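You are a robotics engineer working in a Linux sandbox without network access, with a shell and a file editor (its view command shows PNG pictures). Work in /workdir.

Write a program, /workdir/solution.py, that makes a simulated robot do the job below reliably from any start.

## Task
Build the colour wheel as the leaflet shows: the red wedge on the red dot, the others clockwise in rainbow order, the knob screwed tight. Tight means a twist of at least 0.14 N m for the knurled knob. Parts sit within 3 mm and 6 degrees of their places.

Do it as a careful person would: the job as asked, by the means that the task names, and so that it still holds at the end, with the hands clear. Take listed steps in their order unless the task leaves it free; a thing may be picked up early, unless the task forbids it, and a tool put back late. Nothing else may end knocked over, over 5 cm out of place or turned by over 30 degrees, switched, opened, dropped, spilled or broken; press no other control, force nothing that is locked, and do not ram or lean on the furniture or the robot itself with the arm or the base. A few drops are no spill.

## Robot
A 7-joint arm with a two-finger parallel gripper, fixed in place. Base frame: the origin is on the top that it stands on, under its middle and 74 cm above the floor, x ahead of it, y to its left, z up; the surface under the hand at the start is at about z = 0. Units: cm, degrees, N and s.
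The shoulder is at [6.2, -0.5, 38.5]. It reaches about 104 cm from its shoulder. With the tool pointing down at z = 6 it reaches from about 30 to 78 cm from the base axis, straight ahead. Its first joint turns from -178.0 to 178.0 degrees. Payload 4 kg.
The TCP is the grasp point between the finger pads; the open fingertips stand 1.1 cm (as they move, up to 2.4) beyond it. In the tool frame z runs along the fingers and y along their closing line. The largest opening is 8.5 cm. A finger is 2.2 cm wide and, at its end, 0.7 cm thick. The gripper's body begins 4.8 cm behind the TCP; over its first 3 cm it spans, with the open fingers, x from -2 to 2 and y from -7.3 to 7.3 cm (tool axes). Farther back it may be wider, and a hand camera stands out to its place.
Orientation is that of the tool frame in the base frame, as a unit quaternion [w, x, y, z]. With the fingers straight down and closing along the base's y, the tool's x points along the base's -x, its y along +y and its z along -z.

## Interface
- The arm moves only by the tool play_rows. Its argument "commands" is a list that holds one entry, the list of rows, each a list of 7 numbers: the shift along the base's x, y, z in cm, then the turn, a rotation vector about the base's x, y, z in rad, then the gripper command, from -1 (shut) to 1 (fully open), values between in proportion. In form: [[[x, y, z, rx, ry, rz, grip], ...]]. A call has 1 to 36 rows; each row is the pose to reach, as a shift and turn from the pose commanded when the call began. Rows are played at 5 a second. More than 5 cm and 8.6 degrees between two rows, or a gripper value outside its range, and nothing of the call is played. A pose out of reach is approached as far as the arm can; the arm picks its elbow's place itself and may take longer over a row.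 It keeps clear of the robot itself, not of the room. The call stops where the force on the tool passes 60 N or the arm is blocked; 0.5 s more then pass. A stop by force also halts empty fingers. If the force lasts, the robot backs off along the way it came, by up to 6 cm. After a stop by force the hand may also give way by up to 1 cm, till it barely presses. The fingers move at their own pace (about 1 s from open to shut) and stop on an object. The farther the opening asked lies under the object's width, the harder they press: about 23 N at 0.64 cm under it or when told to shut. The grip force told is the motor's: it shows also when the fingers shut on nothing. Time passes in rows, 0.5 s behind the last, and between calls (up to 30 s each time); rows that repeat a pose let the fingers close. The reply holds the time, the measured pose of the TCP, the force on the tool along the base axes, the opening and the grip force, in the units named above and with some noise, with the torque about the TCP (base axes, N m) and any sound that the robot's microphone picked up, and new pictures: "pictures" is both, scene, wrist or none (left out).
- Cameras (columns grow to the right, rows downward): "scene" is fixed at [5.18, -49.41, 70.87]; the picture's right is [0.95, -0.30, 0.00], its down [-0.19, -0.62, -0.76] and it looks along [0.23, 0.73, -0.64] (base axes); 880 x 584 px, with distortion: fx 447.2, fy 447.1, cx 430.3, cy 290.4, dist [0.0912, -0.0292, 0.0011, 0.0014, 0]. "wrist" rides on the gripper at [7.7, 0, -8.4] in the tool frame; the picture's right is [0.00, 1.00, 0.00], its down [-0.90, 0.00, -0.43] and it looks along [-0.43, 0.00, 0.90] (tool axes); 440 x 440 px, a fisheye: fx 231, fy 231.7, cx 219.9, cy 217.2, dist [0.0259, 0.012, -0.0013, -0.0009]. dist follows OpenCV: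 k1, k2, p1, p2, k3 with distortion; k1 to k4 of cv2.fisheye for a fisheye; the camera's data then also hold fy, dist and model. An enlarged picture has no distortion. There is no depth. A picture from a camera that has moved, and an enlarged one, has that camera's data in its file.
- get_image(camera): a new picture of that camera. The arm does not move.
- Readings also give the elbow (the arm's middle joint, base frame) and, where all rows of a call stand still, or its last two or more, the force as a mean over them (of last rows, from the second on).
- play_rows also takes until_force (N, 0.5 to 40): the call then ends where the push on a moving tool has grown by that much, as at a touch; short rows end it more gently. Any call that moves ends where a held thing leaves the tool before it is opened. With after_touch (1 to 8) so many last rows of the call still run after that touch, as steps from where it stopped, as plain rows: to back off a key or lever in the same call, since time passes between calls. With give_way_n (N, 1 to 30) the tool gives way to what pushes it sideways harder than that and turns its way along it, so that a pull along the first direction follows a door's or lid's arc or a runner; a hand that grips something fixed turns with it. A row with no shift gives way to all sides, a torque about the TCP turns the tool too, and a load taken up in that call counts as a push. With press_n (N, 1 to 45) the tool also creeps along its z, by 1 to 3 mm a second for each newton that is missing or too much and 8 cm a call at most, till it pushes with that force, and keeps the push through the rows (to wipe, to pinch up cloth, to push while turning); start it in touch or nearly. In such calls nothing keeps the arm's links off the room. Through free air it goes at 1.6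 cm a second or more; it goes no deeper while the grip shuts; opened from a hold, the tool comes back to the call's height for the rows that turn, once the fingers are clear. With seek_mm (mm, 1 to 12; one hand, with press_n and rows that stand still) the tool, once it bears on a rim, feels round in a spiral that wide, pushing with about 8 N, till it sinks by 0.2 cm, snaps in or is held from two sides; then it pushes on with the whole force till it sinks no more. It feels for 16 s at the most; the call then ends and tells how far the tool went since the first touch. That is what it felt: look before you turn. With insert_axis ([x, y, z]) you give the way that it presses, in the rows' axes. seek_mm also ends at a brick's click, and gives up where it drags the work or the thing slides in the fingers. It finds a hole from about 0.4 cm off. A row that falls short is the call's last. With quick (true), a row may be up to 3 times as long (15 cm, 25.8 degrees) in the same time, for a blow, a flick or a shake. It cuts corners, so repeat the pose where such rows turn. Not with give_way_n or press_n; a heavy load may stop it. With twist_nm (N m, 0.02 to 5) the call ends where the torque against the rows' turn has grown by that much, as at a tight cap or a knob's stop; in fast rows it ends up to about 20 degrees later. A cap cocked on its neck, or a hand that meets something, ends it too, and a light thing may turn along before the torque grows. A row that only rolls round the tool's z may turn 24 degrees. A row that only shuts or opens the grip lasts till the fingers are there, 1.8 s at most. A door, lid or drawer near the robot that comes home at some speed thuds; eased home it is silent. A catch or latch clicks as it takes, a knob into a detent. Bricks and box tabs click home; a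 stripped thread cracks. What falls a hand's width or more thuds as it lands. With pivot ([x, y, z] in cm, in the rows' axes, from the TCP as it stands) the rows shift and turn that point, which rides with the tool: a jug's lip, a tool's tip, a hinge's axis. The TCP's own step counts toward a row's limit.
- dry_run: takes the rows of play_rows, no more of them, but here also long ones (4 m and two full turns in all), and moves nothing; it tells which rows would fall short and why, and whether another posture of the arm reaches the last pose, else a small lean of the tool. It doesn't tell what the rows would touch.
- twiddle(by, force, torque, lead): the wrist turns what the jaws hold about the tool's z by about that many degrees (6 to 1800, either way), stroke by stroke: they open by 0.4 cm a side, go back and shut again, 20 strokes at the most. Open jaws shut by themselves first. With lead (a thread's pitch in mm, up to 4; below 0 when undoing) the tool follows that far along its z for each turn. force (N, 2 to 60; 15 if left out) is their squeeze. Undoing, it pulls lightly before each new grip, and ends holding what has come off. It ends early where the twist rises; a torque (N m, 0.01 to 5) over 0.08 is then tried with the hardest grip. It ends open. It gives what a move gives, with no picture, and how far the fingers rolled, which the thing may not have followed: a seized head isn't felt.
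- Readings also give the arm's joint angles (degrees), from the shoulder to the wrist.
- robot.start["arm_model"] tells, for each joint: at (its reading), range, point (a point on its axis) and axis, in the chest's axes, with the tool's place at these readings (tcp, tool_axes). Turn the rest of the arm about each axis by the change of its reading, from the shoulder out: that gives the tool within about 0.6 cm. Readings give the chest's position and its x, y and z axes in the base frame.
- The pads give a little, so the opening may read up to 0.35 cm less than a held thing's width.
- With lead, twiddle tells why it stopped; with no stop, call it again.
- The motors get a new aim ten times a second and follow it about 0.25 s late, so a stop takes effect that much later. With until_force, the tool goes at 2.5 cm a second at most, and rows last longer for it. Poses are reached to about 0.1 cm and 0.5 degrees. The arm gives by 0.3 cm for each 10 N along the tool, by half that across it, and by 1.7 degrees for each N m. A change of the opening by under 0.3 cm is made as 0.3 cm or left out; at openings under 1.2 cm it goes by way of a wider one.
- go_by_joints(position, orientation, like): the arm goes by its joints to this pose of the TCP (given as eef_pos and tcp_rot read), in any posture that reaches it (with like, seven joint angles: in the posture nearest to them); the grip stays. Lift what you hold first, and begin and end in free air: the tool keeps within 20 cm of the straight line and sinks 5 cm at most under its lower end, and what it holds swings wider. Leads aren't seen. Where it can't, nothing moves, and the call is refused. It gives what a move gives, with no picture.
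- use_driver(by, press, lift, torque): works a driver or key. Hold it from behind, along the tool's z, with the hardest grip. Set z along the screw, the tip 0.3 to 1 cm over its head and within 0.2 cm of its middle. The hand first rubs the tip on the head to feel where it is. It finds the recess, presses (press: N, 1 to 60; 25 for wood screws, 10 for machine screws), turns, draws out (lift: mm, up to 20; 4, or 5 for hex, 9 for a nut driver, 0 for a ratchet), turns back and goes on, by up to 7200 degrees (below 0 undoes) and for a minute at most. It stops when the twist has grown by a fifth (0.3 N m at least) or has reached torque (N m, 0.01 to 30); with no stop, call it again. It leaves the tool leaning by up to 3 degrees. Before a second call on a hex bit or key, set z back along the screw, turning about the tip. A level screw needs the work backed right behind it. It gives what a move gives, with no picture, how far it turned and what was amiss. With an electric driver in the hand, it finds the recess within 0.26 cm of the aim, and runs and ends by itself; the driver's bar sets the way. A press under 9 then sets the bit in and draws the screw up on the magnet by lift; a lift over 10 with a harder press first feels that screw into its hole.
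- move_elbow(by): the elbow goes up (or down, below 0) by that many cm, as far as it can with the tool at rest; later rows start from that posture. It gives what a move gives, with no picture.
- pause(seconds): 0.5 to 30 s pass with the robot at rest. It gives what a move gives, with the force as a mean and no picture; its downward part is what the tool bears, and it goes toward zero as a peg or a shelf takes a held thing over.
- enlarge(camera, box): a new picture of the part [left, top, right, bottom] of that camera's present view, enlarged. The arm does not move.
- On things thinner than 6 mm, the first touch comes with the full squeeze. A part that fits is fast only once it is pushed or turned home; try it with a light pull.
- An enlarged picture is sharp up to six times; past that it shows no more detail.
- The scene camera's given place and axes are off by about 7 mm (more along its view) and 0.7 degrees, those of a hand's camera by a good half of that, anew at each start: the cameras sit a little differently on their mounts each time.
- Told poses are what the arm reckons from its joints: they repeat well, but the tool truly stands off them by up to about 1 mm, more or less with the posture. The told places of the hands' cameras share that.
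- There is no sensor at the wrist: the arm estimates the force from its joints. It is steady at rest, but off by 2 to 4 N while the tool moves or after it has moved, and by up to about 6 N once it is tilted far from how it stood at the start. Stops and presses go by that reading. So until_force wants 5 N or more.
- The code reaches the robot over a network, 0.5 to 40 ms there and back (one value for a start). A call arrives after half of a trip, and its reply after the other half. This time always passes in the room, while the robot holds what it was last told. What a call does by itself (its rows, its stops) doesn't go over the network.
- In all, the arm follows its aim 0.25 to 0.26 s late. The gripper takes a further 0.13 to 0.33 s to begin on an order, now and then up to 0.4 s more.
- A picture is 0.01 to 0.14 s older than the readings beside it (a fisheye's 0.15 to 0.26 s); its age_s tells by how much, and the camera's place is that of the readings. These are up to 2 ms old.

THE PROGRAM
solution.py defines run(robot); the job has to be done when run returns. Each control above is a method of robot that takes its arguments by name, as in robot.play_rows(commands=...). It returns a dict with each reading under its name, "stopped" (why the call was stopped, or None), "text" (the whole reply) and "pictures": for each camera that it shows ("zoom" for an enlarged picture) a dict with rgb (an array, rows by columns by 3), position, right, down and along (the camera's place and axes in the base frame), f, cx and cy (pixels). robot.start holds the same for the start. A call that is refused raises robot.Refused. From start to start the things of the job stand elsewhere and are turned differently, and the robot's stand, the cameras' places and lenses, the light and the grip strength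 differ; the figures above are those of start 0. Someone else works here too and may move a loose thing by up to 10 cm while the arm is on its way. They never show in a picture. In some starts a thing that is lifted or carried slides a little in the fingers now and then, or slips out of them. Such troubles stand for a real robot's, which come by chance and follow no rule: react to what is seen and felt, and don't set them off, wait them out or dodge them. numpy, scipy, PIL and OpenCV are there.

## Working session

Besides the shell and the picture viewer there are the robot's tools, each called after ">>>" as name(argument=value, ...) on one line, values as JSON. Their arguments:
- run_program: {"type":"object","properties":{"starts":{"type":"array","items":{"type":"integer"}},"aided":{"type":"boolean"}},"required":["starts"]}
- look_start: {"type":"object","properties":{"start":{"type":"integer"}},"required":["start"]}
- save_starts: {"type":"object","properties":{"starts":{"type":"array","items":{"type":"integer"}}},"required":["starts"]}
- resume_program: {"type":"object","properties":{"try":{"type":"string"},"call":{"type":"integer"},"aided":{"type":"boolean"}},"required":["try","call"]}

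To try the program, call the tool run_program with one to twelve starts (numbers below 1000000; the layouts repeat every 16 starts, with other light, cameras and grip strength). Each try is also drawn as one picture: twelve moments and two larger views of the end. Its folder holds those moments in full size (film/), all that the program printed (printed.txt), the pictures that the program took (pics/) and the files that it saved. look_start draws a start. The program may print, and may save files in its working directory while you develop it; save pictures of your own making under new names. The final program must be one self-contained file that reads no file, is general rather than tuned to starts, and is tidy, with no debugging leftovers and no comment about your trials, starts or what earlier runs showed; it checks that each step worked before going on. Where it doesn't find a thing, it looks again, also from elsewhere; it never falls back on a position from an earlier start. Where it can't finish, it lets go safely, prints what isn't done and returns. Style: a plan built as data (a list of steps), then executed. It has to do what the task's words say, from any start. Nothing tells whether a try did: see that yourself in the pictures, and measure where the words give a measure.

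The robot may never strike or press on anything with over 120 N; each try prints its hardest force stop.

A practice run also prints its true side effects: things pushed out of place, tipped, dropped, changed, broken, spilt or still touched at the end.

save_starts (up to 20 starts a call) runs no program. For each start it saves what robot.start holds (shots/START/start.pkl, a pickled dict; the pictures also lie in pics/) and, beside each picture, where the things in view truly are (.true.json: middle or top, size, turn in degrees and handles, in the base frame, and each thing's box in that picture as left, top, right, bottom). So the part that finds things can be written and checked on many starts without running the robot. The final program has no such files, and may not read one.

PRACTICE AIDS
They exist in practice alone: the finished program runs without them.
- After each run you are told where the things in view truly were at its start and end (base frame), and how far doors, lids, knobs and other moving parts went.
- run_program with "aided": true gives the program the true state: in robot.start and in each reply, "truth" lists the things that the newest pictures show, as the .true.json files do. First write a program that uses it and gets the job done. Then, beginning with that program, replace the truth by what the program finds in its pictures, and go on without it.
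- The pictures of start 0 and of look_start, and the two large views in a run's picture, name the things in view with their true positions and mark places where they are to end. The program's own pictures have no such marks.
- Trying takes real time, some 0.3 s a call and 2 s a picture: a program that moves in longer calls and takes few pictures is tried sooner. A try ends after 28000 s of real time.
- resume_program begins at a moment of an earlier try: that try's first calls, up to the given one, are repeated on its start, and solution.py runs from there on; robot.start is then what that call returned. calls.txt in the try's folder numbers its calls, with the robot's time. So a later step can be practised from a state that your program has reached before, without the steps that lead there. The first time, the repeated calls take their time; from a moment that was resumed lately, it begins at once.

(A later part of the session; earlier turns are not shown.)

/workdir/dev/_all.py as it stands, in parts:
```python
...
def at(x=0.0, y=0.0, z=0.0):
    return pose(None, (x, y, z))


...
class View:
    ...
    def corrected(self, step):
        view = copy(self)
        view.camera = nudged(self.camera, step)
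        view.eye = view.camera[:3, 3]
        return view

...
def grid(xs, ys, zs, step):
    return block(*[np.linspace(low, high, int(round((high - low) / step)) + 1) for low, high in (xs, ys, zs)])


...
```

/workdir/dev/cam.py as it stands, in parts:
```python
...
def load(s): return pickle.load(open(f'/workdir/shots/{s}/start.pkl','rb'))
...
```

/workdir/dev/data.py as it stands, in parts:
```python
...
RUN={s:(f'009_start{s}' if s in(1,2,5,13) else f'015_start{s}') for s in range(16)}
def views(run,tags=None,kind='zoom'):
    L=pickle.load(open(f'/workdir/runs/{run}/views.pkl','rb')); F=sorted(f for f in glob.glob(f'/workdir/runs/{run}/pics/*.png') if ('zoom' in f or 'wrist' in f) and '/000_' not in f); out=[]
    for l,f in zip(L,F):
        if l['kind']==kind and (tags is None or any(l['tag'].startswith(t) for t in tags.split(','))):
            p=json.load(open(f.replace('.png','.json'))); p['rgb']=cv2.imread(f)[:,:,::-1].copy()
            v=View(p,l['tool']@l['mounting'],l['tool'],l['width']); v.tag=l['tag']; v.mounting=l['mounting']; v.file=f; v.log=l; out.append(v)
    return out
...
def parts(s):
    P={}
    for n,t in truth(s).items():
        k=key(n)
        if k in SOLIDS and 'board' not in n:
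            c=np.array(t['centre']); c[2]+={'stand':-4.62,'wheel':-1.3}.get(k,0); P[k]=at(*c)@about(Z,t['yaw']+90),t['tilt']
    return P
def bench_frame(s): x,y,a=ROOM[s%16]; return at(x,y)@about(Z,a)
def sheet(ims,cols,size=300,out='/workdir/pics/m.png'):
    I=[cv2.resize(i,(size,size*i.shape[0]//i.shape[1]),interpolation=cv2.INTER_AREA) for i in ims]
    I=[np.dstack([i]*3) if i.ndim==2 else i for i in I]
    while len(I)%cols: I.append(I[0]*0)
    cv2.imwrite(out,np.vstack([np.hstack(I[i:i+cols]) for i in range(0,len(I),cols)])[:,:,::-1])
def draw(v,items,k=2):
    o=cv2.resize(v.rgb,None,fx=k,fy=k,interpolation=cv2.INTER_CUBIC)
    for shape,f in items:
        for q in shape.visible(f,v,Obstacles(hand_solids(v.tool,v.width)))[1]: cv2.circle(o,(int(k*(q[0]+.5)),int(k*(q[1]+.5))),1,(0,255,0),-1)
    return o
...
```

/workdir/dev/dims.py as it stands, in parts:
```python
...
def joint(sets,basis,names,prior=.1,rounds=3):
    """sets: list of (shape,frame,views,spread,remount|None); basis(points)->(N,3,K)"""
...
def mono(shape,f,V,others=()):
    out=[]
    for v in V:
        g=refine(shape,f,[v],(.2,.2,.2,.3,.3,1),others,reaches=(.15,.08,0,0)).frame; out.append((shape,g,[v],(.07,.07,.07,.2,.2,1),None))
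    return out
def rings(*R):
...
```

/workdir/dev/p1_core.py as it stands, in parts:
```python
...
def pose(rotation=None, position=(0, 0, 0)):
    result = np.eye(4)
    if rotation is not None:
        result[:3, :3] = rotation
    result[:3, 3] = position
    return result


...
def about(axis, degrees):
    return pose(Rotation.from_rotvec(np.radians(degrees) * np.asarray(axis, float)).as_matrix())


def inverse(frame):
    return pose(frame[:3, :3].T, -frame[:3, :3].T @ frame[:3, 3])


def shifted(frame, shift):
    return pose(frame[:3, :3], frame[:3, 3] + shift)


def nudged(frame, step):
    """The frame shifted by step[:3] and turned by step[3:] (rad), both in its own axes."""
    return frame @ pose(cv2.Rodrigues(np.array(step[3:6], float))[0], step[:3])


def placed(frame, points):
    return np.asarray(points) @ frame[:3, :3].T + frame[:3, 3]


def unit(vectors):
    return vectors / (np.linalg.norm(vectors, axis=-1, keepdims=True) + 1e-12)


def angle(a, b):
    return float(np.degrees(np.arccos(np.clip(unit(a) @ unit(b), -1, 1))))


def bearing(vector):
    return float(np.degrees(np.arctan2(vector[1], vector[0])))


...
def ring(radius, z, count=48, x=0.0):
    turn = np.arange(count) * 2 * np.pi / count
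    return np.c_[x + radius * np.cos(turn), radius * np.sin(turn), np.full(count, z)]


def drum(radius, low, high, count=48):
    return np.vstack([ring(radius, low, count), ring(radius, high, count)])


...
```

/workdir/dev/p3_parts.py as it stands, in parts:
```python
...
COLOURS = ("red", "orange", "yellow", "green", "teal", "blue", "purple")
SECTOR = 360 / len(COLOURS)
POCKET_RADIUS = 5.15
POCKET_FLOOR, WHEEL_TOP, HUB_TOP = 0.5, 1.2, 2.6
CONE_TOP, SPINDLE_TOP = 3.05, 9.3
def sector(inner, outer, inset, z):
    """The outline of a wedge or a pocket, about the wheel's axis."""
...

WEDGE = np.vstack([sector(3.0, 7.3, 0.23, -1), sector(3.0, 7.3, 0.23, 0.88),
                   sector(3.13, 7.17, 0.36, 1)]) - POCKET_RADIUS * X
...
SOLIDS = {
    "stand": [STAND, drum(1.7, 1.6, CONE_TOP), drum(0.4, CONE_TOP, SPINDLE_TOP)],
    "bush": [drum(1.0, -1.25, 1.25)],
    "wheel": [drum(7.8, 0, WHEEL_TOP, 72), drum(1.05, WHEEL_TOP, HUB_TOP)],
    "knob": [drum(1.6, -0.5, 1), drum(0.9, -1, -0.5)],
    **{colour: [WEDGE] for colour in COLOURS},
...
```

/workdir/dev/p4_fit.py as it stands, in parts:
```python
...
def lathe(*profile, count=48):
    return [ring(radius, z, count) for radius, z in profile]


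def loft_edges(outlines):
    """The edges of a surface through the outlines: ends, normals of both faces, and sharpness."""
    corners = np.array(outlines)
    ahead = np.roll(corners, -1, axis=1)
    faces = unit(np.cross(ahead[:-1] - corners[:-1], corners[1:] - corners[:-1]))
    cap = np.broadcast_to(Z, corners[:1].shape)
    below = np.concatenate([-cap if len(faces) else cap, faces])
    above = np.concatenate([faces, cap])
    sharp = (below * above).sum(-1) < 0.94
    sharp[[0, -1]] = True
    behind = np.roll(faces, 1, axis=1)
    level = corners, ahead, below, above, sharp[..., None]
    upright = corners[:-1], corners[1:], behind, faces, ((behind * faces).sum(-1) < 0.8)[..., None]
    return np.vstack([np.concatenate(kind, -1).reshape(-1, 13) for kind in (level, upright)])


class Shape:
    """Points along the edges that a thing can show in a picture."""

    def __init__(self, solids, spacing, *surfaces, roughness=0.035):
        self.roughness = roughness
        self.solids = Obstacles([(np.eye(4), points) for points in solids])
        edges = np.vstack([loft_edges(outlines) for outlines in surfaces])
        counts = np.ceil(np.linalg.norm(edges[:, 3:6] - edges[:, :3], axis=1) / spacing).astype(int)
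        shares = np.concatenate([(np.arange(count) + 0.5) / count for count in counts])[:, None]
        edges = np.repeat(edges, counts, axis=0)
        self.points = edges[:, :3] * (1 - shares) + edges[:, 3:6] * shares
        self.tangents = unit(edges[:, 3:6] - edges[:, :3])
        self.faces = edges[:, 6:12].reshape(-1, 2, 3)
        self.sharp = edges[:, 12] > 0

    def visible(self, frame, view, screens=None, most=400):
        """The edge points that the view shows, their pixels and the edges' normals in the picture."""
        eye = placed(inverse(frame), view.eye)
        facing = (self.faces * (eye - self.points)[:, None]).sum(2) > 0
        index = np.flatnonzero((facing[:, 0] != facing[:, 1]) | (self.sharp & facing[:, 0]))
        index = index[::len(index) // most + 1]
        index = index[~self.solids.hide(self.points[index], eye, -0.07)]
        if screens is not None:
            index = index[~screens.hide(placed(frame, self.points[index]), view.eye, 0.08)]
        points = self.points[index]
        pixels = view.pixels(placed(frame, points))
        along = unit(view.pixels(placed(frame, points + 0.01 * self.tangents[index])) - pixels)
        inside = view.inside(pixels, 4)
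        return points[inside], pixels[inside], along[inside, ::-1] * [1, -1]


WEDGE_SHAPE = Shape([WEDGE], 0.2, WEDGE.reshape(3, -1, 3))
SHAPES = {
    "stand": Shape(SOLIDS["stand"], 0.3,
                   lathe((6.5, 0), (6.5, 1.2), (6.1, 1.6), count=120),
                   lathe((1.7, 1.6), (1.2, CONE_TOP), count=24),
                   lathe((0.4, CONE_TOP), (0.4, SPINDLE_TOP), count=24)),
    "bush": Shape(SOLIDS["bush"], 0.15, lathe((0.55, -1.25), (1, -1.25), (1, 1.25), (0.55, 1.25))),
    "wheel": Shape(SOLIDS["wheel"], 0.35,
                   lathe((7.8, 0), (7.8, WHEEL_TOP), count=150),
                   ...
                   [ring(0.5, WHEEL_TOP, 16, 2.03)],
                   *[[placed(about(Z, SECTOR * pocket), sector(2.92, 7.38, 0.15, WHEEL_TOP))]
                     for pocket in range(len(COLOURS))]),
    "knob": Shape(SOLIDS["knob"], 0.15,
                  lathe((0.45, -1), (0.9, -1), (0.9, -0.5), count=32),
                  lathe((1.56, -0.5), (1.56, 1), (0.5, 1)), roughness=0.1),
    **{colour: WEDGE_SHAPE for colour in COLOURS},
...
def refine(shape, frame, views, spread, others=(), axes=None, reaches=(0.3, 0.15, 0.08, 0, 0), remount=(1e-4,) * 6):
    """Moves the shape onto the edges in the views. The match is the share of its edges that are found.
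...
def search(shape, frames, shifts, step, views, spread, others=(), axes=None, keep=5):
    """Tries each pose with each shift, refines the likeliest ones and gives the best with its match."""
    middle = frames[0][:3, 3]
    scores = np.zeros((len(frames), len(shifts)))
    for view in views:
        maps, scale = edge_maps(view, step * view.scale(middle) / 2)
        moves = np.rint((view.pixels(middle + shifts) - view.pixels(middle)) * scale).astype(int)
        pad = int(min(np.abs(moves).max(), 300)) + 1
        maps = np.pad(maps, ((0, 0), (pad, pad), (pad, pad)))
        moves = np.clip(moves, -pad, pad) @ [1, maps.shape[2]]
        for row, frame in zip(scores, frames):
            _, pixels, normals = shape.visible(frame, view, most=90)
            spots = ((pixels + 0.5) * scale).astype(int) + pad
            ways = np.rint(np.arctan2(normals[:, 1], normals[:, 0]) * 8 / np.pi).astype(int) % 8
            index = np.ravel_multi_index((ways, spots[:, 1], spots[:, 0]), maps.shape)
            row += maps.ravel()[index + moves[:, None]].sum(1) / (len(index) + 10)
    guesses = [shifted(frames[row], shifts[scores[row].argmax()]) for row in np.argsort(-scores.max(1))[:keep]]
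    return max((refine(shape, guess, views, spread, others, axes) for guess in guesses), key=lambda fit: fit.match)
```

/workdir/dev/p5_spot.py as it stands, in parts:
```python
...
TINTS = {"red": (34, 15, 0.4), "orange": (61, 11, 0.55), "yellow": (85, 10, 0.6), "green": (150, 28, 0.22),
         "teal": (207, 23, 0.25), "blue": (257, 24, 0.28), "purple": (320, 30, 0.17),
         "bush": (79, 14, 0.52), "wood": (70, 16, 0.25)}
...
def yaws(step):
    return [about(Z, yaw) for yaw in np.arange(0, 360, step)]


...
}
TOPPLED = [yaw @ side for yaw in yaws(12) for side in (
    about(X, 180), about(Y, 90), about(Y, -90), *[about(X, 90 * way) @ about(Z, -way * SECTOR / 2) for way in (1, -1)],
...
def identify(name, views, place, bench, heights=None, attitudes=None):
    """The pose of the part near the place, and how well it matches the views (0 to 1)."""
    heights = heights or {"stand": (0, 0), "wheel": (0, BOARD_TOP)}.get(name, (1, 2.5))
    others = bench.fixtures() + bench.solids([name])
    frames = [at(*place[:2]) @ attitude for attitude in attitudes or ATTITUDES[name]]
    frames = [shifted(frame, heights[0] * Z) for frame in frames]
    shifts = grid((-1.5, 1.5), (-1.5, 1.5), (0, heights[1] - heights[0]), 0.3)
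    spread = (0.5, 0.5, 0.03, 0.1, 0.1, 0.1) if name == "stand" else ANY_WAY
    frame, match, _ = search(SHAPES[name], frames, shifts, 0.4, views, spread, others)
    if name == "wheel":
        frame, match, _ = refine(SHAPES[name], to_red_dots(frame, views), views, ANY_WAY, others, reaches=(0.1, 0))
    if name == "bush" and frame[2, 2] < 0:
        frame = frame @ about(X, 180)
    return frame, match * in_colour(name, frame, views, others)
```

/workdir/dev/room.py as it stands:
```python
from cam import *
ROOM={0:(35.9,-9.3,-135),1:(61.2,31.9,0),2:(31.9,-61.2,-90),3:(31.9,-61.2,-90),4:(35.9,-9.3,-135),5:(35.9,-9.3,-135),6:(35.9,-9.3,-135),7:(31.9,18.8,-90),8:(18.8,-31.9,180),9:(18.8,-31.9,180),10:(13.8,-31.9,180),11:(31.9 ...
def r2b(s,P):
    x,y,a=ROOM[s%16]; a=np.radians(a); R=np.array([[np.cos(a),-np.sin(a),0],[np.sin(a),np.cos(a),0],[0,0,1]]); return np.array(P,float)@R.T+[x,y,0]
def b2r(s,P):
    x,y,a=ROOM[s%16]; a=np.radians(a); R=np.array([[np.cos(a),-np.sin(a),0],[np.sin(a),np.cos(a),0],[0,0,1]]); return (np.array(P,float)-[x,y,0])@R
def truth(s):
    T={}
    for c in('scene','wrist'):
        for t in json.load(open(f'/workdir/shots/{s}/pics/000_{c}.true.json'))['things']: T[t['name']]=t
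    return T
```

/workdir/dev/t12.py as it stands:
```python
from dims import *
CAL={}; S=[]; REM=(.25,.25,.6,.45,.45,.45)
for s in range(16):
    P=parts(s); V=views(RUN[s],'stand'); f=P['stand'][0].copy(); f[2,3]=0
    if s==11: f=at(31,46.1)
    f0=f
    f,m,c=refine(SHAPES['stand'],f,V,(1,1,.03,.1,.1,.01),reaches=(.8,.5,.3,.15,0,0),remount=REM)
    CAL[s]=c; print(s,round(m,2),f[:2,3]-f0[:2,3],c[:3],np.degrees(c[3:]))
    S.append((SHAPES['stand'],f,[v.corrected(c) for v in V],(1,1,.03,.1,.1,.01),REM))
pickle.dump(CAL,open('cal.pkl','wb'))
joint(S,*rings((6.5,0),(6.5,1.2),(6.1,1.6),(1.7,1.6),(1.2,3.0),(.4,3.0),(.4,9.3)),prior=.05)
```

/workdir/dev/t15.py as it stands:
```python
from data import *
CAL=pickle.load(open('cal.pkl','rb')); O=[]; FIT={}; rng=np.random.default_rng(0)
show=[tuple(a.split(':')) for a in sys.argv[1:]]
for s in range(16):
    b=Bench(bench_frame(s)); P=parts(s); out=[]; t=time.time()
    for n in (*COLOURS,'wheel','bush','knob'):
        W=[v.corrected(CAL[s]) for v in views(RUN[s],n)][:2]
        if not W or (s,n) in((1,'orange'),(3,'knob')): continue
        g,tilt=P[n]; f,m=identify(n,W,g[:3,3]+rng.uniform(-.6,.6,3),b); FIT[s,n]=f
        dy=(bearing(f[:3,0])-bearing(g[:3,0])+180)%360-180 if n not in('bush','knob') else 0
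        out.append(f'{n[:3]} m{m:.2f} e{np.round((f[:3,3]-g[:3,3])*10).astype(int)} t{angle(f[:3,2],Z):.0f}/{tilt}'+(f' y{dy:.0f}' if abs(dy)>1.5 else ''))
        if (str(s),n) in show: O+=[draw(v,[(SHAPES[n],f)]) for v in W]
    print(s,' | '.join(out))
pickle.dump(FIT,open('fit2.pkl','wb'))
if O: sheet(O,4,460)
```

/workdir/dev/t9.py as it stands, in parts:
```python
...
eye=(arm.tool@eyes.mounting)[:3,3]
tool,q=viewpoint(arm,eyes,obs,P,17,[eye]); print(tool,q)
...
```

View /workdir/pics/m.png

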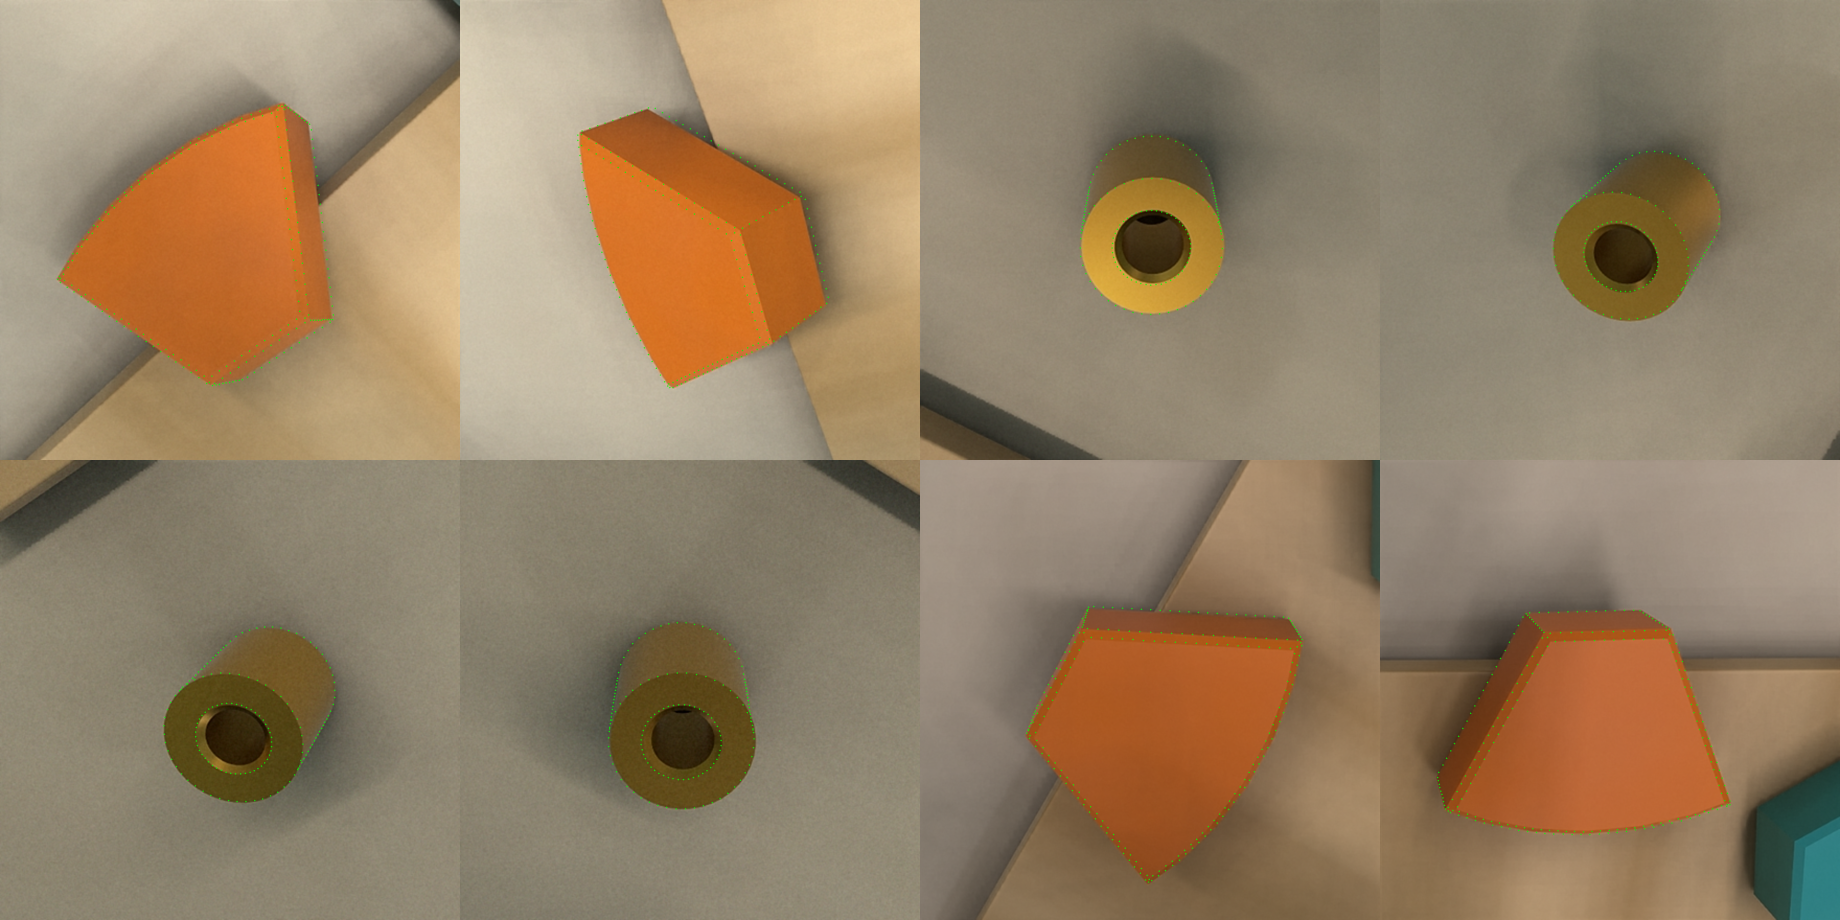

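```bash
cd /workdir/dev; python3 - <<'E'
s=open('p4_fit.py').read()
a=s.index("def loft_edges"); b=s.index("class Shape")
s=s[:a]+'''def loft_edges(outlines):
    """The edges of a surface through the outlines, which run clockwise round a hollow: for each its
    two ends and the normals of the faces on its right and its left, and whether it is sharp."""
    corners = np.array(outlines)
    ahead = np.roll(corners, -1, axis=1)
    faces = unit(np.cross(ahead[:-1] - corners[:-1], corners[1:] - corners[:-1]))
    cap = np.broadcast_to(Z, corners[:1].shape)
    is_solid = len(faces) and np.cross(corners[0], ahead[0])[:, 2].sum() > 0
    below, above = np.concatenate([-cap if is_solid else cap, faces]), np.concatenate([faces, cap])
    sharp = (below * above).sum(-1) < 0.94
    sharp[[0, -1]] = True
    behind = np.roll(faces, 1, axis=1)
    level = corners, ahead, below, above, sharp[..., None]
    upright = corners[:-1], corners[1:], faces, behind, ((behind * faces).sum(-1) < 0.8)[..., None]
    return np.vstack([np.concatenate(kind, -1).reshape(-1, 13) for kind in (level, upright)])


'''+s[b:]
s=s.replace("        self.sharp = edges[:, 12] > 0\n","        self.sharp = edges[:, 12] > 0\n        self.convex = (np.cross(self.faces[:, 1], self.faces[:, 0]) * self.tangents).sum(1) > 0\n")
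s=s.replace("np.flatnonzero((facing[:, 0] != facing[:, 1]) | (self.sharp & facing[:, 0]))","np.flatnonzero(np.where(facing.all(1), self.sharp, facing.any(1) & self.convex))")
s=s.replace('''Shape(SOLIDS["wheel"], 0.35,''','''Shape([drum(7.8, 0, POCKET_FLOOR), SOLIDS["wheel"][1]], 0.35,''')
s=s.replace('''*[[placed(about(Z, SECTOR * pocket), sector(2.92, 7.38, 0.15, WHEEL_TOP))]
                     for pocket in range(len(COLOURS))]),''','''*[placed(about(Z, SECTOR * pocket), POCKET) for pocket in range(len(COLOURS))]),''')
s=s.replace("WEDGE.reshape(3, -1, 3)","WEDGE.reshape(4, -1, 3)")
s=s.replace("WEDGE_SHAPE = ","POCKET = [sector(2.92, 7.38, 0.15, z)[::-1] for z in (POCKET_FLOOR, WHEEL_TOP)]\nWEDGE_SHAPE = ",1)
open('p4_fit.py','w').write(s)
s=open('p3_parts.py').read()
s=s.replace("WEDGE = np.vstack([sector(3.0, 7.3, 0.23, -1), sector(3.0, 7.3, 0.23, 0.88),","WEDGE = np.vstack([sector(3.08, 7.22, 0.31, -1), sector(3.0, 7.3, 0.23, -0.88), sector(3.0, 7.3, 0.23, 0.88),")
open('p3_parts.py','w').write(s)
E
cat > t16.py <<'E'
from dims import *
CAL=pickle.load(open('cal.pkl','rb')); FIT=pickle.load(open('fit2.pkl','rb'))
print({k:(round(v.convex.mean(),2),len(v.points)) for k,v in SHAPES.items()})
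def sets(names):
    S=[]
    for (s,n),f in FIT.items():
        if n not in names: continue
        g,tilt=parts(s)[n]
        if n=='wheel': f=g
        elif abs(angle(f[:3,2],Z)-tilt)>3: continue
        V=[v.corrected(CAL[s]) for v in views(RUN[s],n)]
        for sh,h,v,sp,r in mono(SHAPES[n],f,V):
            S.append((sh,h,v,(.2,.2,.2,.3,.3,1),r)); D.append(np.r_[h[:3,3]-g[:3,3],((h[:3,3]-g[:3,3])@unit(v[0].eye-g[:3,3]))/np.linalg.norm(v[0].eye-g[:3,3])*100])
    print(names[0],'mean offset, % nearer',np.mean(D,0),np.std(D,0)); D.clear()
    return S
D=[]
def secbasis(levels,x0):
    names=[f'{k}{z}' for z in levels for k in('in','out','flank','z')]
    h=np.radians(SECTOR/2)
    def basis(p):
        B=np.zeros((len(p),3,len(names))); q=p+x0*X; a=np.arctan2(q[:,1],q[:,0]); k=np.round(a/(2*h))*2*h; rad=np.c_[np.cos(k),np.sin(k),0*k]; x=(q*rad).sum(1); sg=np.sign(a-k); fl=np.c_[-np.sin(k+sg*h)*sg,np.cos(k+sg*h)*sg,0*k]; r=np.hypot(q[:,0],q[:,1])
        for i,z in enumerate(levels):
            on=(abs(p[:,2]-z)<.002)&(x>2.7)&(r<7.6); isf=(q*fl).sum(1)>-.4; isi=on&(x<3.2)&~isf; iso=on&(r>7.1)&~isf; isf&=on&(x>3.2)&(r<7.1)
            B[isi,:,4*i]=rad[isi]; B[iso,:,4*i+1]=unit(q*[1,1,0])[iso]; B[isf,:,4*i+2]=-fl[isf]; B[on,2,4*i+3]=1
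        return B
    return basis,names
joint(sets(COLOURS),*secbasis((-1,-.88,.88,1),5.15),prior=.05)
S=sets(['wheel']); b1,n1=secbasis((POCKET_FLOOR,1.2),0); b2,n2=rings((7.8,0),(7.8,1.2),(1.05,1.2),(1.05,2.6),(.435,2.6)); joint(S,lambda p:np.concatenate([b1(p),b2(p)],2),n1+n2,prior=.05)
joint(sets(['bush']),*rings((1,-1.25),(1,1.25),(.55,1.25)),prior=.05)
joint(sets(['knob']),*rings((.9,-1),(.9,-.5),(1.56,-.5),(1.56,1),(.5,1)),prior=.05)
E
python3 t16.py
```

```text
{'stand': (np.float64(1.0), 2232), 'bush': (np.float64(0.7), 1296), 'wheel': (np.float64(0.69), 2122), 'knob': (np.float64(0.62), 1490), 'red': (np.float64(1.0), 465), 'orange': (np.float64(1.0), 465), 'yellow': (np.float64(1.0), 465), 'green': (np.float64(1.0), 465), 'teal': (np.float64(1.0), 465), 'blue': (np.float64(1.0), 465), 'purple': (np.float64(1.0), 465)}
red mean offset, % nearer [-0.05 -0.    0.11  0.51] [0.07 0.08 0.05 0.28]
median px 0.34 in-1:+0.013(0.032) out-1:+0.004(0.030) flank-1:+0.003(0.027) z-1:+0.025(0.030) in-0.88:+0.001(0.008) out-0.88:+0.003(0.008) flank-0.88:-0.003(0.005) z-0.88:+0.017(0.019) in0.88:+0.001(0.006) out0.88:+0.005(0.005) flank0.88:-0.002(0.003) z0.88:-0.026(0.014) in1:+0.017(0.008) out1:-0.011(0.005) flank1:+0.015(0.004) z1:+0.013(0.014)
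wheel mean offset, % nearer [-0.02  0.    0.09  0.37] [0.08 0.06 0.06 0.29]
median px 0.3 in0.5:-0.005(0.012) out0.5:+0.014(0.009) flank0.5:-0.009(0.007) z0.5:-0.095(0.022) in1.2:-0.006(0.007) out1.2:+0.002(0.007) flank1.2:-0.006(0.003) z1.2:-0.019(0.019) r7.8,0:-0.017(0.013) z7.8,0:+0.008(0.050) r7.8,1.2:+0.008(0.008) z7.8,1.2:-0.015(0.021) r1.05,1.2:-0.006(0.013) z1.05,1.2:+0.003(0.043) r1.05,2.6:+0.000(0.010) z1.05,2.6:+0.017(0.034) r0.435,2.6:+0.002(0.007) z0.435,2.6:+0.029(0.026)
bush mean offset, % nearer [-0.   -0.    0.08  0.41] [0.08 0.07 0.08 0.51]
median px 0.4 r1,-1.25:-0.003(0.005) z1,-1.25:-0.008(0.016) r1,1.25:+0.002(0.003) z1,1.25:+0.001(0.015) r0.55,1.25:-0.012(0.002) z0.55,1.25:+0.005(0.016)
knob mean offset, % nearer [ 0.   -0.02  0.29  1.61] [0.07 0.07 0.05 0.32]
median px 1.32 r0.9,-1:-0.012(0.013) z0.9,-1:+0.001(0.015) r0.9,-0.5:-0.011(0.029) z0.9,-0.5:-0.004(0.022) r1.56,-0.5:+0.004(0.005) z1.56,-0.5:-0.001(0.015) r1.56,1:+0.003(0.003) z1.56,1:-0.009(0.015) r0.5,1:-0.028(0.004) z0.5,1:-0.006(0.016)
```

```bash
cd /workdir/dev; python3 - <<'E'
s=open('p3_parts.py').read()
a=s.index("WEDGE = np"); b=s.index("STAND = ")
s=s[:a]+'''WEDGE = np.vstack([sector(3.0 + bevel, 7.3 - bevel, 0.23 + bevel, z)
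                   for bevel, z in ((0.15, -1), (0, -0.85), (0, 0.85), (0.15, 1))]) - POCKET_RADIUS * X
'''+s[b:]
s=s.replace("POCKET_FLOOR, WHEEL_TOP, HUB_TOP = 0.5,","POCKET_FLOOR, WHEEL_TOP, HUB_TOP = 0.4,")
open('p3_parts.py','w').write(s)
s=open('p4_fit.py').read()
s=s.replace("lathe((6.5, 0), (6.5, 1.2), (6.1, 1.6), count=120)","lathe((6.48, 0), (6.48, 1.2), (6.08, 1.6), count=120)")
s=s.replace("lathe((1.56, -0.5), (1.56, 1), (0.5, 1))","lathe((1.58, -0.5), (1.58, 1), (0.48, 1))").replace("(0.55, -1.25), (1, -1.25), (1, 1.25), (0.55, 1.25)","(0.54, -1.25), (1, -1.25), (1, 1.25), (0.54, 1.25)")
s=s.replace("sector(2.92, 7.38, 0.15, z)","sector(2.92, 7.38, 0.145, z)")
a=s.index("    guesses = [shifted(frames[row]")
s=s[:a]+'''    rows = sorted({0, *np.argsort(-scores.max(1))[:keep]})
    guesses = [shifted(frames[row], shifts[scores[row].argmax()]) for row in rows]
    fits = [refine(shape, guess, views, spread, others, axes, (step * 0.6, step * 0.3, 0.06, 0)) for guess in guesses]
    best = max(fits, key=lambda fit: fit.match)
    for _ in range(3):
        hops = [nudged(best.frame, hop) for hop in np.vstack([np.eye(6), -np.eye(6)]) * shape.hop]
        fits = [refine(shape, hop, views, spread, others, axes, (0.1, 0, 0)) for hop in hops]
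        better = max(fits, key=lambda fit: fit.match)
        if better.match < best.match + 0.015:
            break
        best = better
    return best
'''
s=s.replace("        self.convex =","        self.hop = np.repeat([0.25, 0.3 / np.abs(self.points).max()], 3)\n        self.convex =")
open('p4_fit.py','w').write(s)
s=open('p5_spot.py').read()
a=s.index("TOPPLED ="); b=s.index("ANY_WAY")
s=s[:a]+'''ON_EDGE = [yaw @ side for yaw in yaws(12)
           for side in (about(Y, 90), about(Y, -90), about(X, 90) @ about(Z, SECTOR / 2))]
'''+s[b:]
s=s.replace('''if name == "bush" and frame[2, 2] < 0:''','''if name in TINTS and frame[2, 2] < 0:''')
open('p5_spot.py','w').write(s)
E
python3 t12.py >/dev/null; time python3 t15.py
```

```text
0 yel m0.69 e[0 0 1] t24/24 | gre m0.67 e[-1  0  0] t26/26 y5 | whe m0.43 e[ -1  -5 -15] t0/0 | bus m0.71 e[0 1 0] t0/0 | kno m0.66 e[ 0 -1  0] t0/0
1 whe m0.63 e[1 0 1] t0/0 | bus m0.73 e[ 1 -1  0] t0/0 | kno m0.64 e[0 0 1] t1/0
2 ora m0.57 e[0 2 1] t25/25 y-6 | yel m0.55 e[-1  1  1] t19/19 y-4 | whe m0.65 e[-1  0  1] t0/0 | bus m0.60 e[-1  0  1] t0/0 | kno m0.65 e[-1 -1  1] t1/0
3 ora m0.62 e[-1  0  1] t0/0 | whe m0.71 e[-1  1  1] t0/0 | bus m0.66 e[0 0 0] t0/0
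4 gre m0.54 e[-1  0  1] t18/18 y-3 | whe m0.67 e[-1  0  0] t0/0 | bus m0.67 e[-1 -1  0] t0/0 | kno m0.65 e[ 0 -1  1] t24/23
5 ora m0.59 e[-1 -1  1] t31/31 y-3 | yel m0.60 e[-2 -1  1] t16/16 | whe m0.73 e[0 0 1] t0/0 | bus m0.50 e[ 1 -1  1] t90/90 | kno m0.70 e[ 0 -1  1] t1/0
6 ora m0.61 e[0 1 1] t0/0 | whe m0.69 e[0 0 0] t0/0 | bus m0.63 e[0 1 1] t0/0 | kno m0.62 e[0 0 1] t0/0
7 ora m0.64 e[-1  0  1] t0/0 | whe m0.74 e[ 0  0 -1] t0/0 | bus m0.69 e[0 0 0] t0/0 | kno m0.71 e[-1 -1  1] t1/0
8 yel m0.61 e[0 0 0] t17/17 | whe m0.68 e[-1  0  0] t0/0 | bus m0.69 e[0 1 0] t0/0 | kno m0.76 e[1 1 1] t1/0
9 ora m0.66 e[0 1 1] t0/0 | whe m0.73 e[0 2 0] t0/0 | bus m0.66 e[-1  1  0] t0/0 | kno m0.68 e[-1  0  1] t0/0
10 ora m0.70 e[0 0 1] t0/0 | whe m0.75 e[0 0 0] t0/0 | bus m0.70 e[0 0 0] t0/0 | kno m0.68 e[0 0 0] t1/0
11 ora m0.59 e[0 0 2] t0/0 | whe m0.68 e[ 1 -1  1] t0/0 | bus m0.61 e[ 1 -1  0] t0/0 | kno m0.53 e[0 0 2] t49/49
12 yel m0.57 e[-2 -1  1] t17/17 | whe m0.66 e[0 0 1] t0/0 | bus m0.70 e[1 0 1] t0/0 | kno m0.67 e[-1 -1  1] t1/0
13 ora m0.70 e[ 0 -1  1] t29/29 | whe m0.72 e[ 0 -1  0] t0/0 | bus m0.67 e[ 1 -1  0] t0/0 | kno m0.58 e[1 0 1] t90/90
14 ora m0.66 e[ 0 -1  1] t0/0 | whe m0.72 e[0 0 1] t0/0 | bus m0.71 e[0 0 1] t0/0 | kno m0.66 e[ 0 -1  1] t0/0
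15 ora m0.54 e[-1  0  1] t0/0 | whe m0.68 e[-2  0 -1] t0/0 | bus m0.69 e[-1  0  0] t0/0 | kno m0.66 e[-1 -1 -1] t0/0
real	0m49.695s
user	1m29.253s
sys	0m8.044s
```

```bash
cd /workdir/dev; python3 - <<'E'
s=open('p4_fit.py').read()
s=s.replace("        self.hop = np.repeat([0.25, 0.3 / np.abs(self.points).max()], 3)\n","")
a=s.index("    for _ in range(3):\n        hops")
s=s[:a]+'''    hops = np.diag(np.repeat([0.25, 0.3 / np.abs(shape.points).max()], 3))[np.array(spread) >= np.repeat([0.25, 5], 3)]
    for _ in range(3):
        pivot = pose(None if axes is None else axes[:3, :3], best.frame[:3, 3])
        guesses = [nudged(pivot, hop) @ inverse(pivot) @ best.frame for hop in (*hops, *-hops)]
        fits = [refine(shape, guess, views, spread, others, axes, (0.1, 0, 0)) for guess in guesses]
        better = max(fits, key=lambda fit: fit.match)
        if better.match < best.match + 0.015:
            break
        best = better
    return best
'''
s=s.replace("middle = frames[0][:3, 3]","middle = np.mean(frames, axis=0)[:3, 3]")
open('p4_fit.py','w').write(s)
E
cat > t17.py <<'E'
from data import *
CAL=pickle.load(open('cal.pkl','rb')); O=[]
def slab(w,l,z,r=0):
    if not r: return np.array([(w/2,-l/2,z),(w/2,l/2,z),(-w/2,l/2,z),(-w/2,-l/2,z)])
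    c=slab(w-2*r,l-2*r,z); return np.vstack([c[k]+ring(r,0,16)[(np.arange(5)+4*k-4)%16] for k in range(4)])
def board(w,l): return Shape([slab(w,l,0),slab(w,l,1.2)][:1],.8,[slab(w,l,0),slab(w,l,1.2)],roughness=.1)
B1,B2=board(23,26),board(19,26); TUB=Shape([slab(1,1,0)],.6,[slab(18,28,7,3)],roughness=.15)
for s in range(16):
    B=bench_frame(s); W=[v.corrected(CAL[s]) for v in views(RUN[s],'wedges')]; L=[v.corrected(CAL[s]) for v in views(RUN[s],'left')]; out=[]
    for sh,g,V in((B1,B@at(2,-2)@about(Z,3),W),(B2,B@at(-49,1.5),L),(TUB,B@at(23.7,8),W)):
        f,m,_=search(sh,[g@about(Z,a) for a in np.arange(-6,6.1,1.5)],grid((-4.5,4.5),(-4.5,4.5),(0,0),.5),.7,V,(.5,.5,.03,.1,.1,3)); d=inverse(B)@f; out.append(f'{m:.2f} {d[:2,3]} {bearing(d[:3,0]):.1f}')
    print(s,' | '.join(out))
    if s in(0,7): O+=[draw(v,[(TUB,f)]) for v in W]
sheet(O,4,450)
E
python3 t17.py
```

```text
0 0.61 [ 0.02 -0.  ] -0.3 | 0.58 [-50.14  -1.75] 1.0 | 0.79 [23.98  7.8 ] -0.6
1 0.35 [-0.01  3.39] 0.3 | 0.53 [-50.06  -0.04] 0.3 | 0.71 [23.96  7.78] 0.4
2 0.51 [-0.03 -0.01] -0.6 | 0.48 [-49.98  -0.09] -0.7 | 0.56 [24.05  7.25] -0.7
3 0.60 [ 0.08 -0.02] 0.1 | 0.53 [-50.92   0.73] -1.6 | 0.54 [24.07  7.95] 0.1
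4 0.54 [0.09 0.03] 0.1 | 0.55 [-49.95  -0.03] 0.2 | 0.75 [24.08  8.28] 0.1
5 0.51 [ 0.12 -0.13] 0.0 | 0.46 [-51.62  -0.63] -3.3 | 0.71 [24.06  8.14] 0.2
6 0.54 [0.   0.09] 0.0 | 0.48 [-50.65  -0.59] 1.3 | 0.70 [24.03  8.1 ] -0.1
7 0.62 [0.04 0.04] 0.1 | 0.37 [-50.01  -0.64] -0.1 | 0.80 [24.03  7.18] 0.2
8 0.57 [-0.1   0.02] 0.3 | 0.52 [-50.1   -0.14] 0.2 | 0.72 [23.83  8.38] 0.3
9 0.38 [ 0.04 -2.69] 0.3 | 0.45 [-51.21   0.8 ] 0.4 | 0.64 [23.92  8.39] 0.3
10 0.61 [0.2  0.11] 0.1 | 0.45 [-50.02  -0.61] 0.0 | 0.70 [24.2   8.15] 0.1
11 0.50 [0.17 0.08] -0.1 | 0.42 [-49.92   0.05] -0.2 | 0.60 [24.29  7.96] -0.1
12 0.61 [0.06 0.03] -0.2 | 0.46 [-49.91  -0.05] -0.1 | 0.73 [24.12  7.85] -0.3
13 0.51 [0.1  0.09] -0.2 | 0.57 [-49.87   0.08] -0.3 | 0.66 [24.12  8.02] -0.2
14 0.60 [0.07 0.12] 0.1 | 0.56 [-50.08  -0.  ] 0.1 | 0.67 [24.05  8.15] 0.1
15 0.55 [ 0.1  -0.09] -0.0 | 0.60 [-50.02  -0.15] -0.1 | 0.78 [23.96  7.91] -0.1
```

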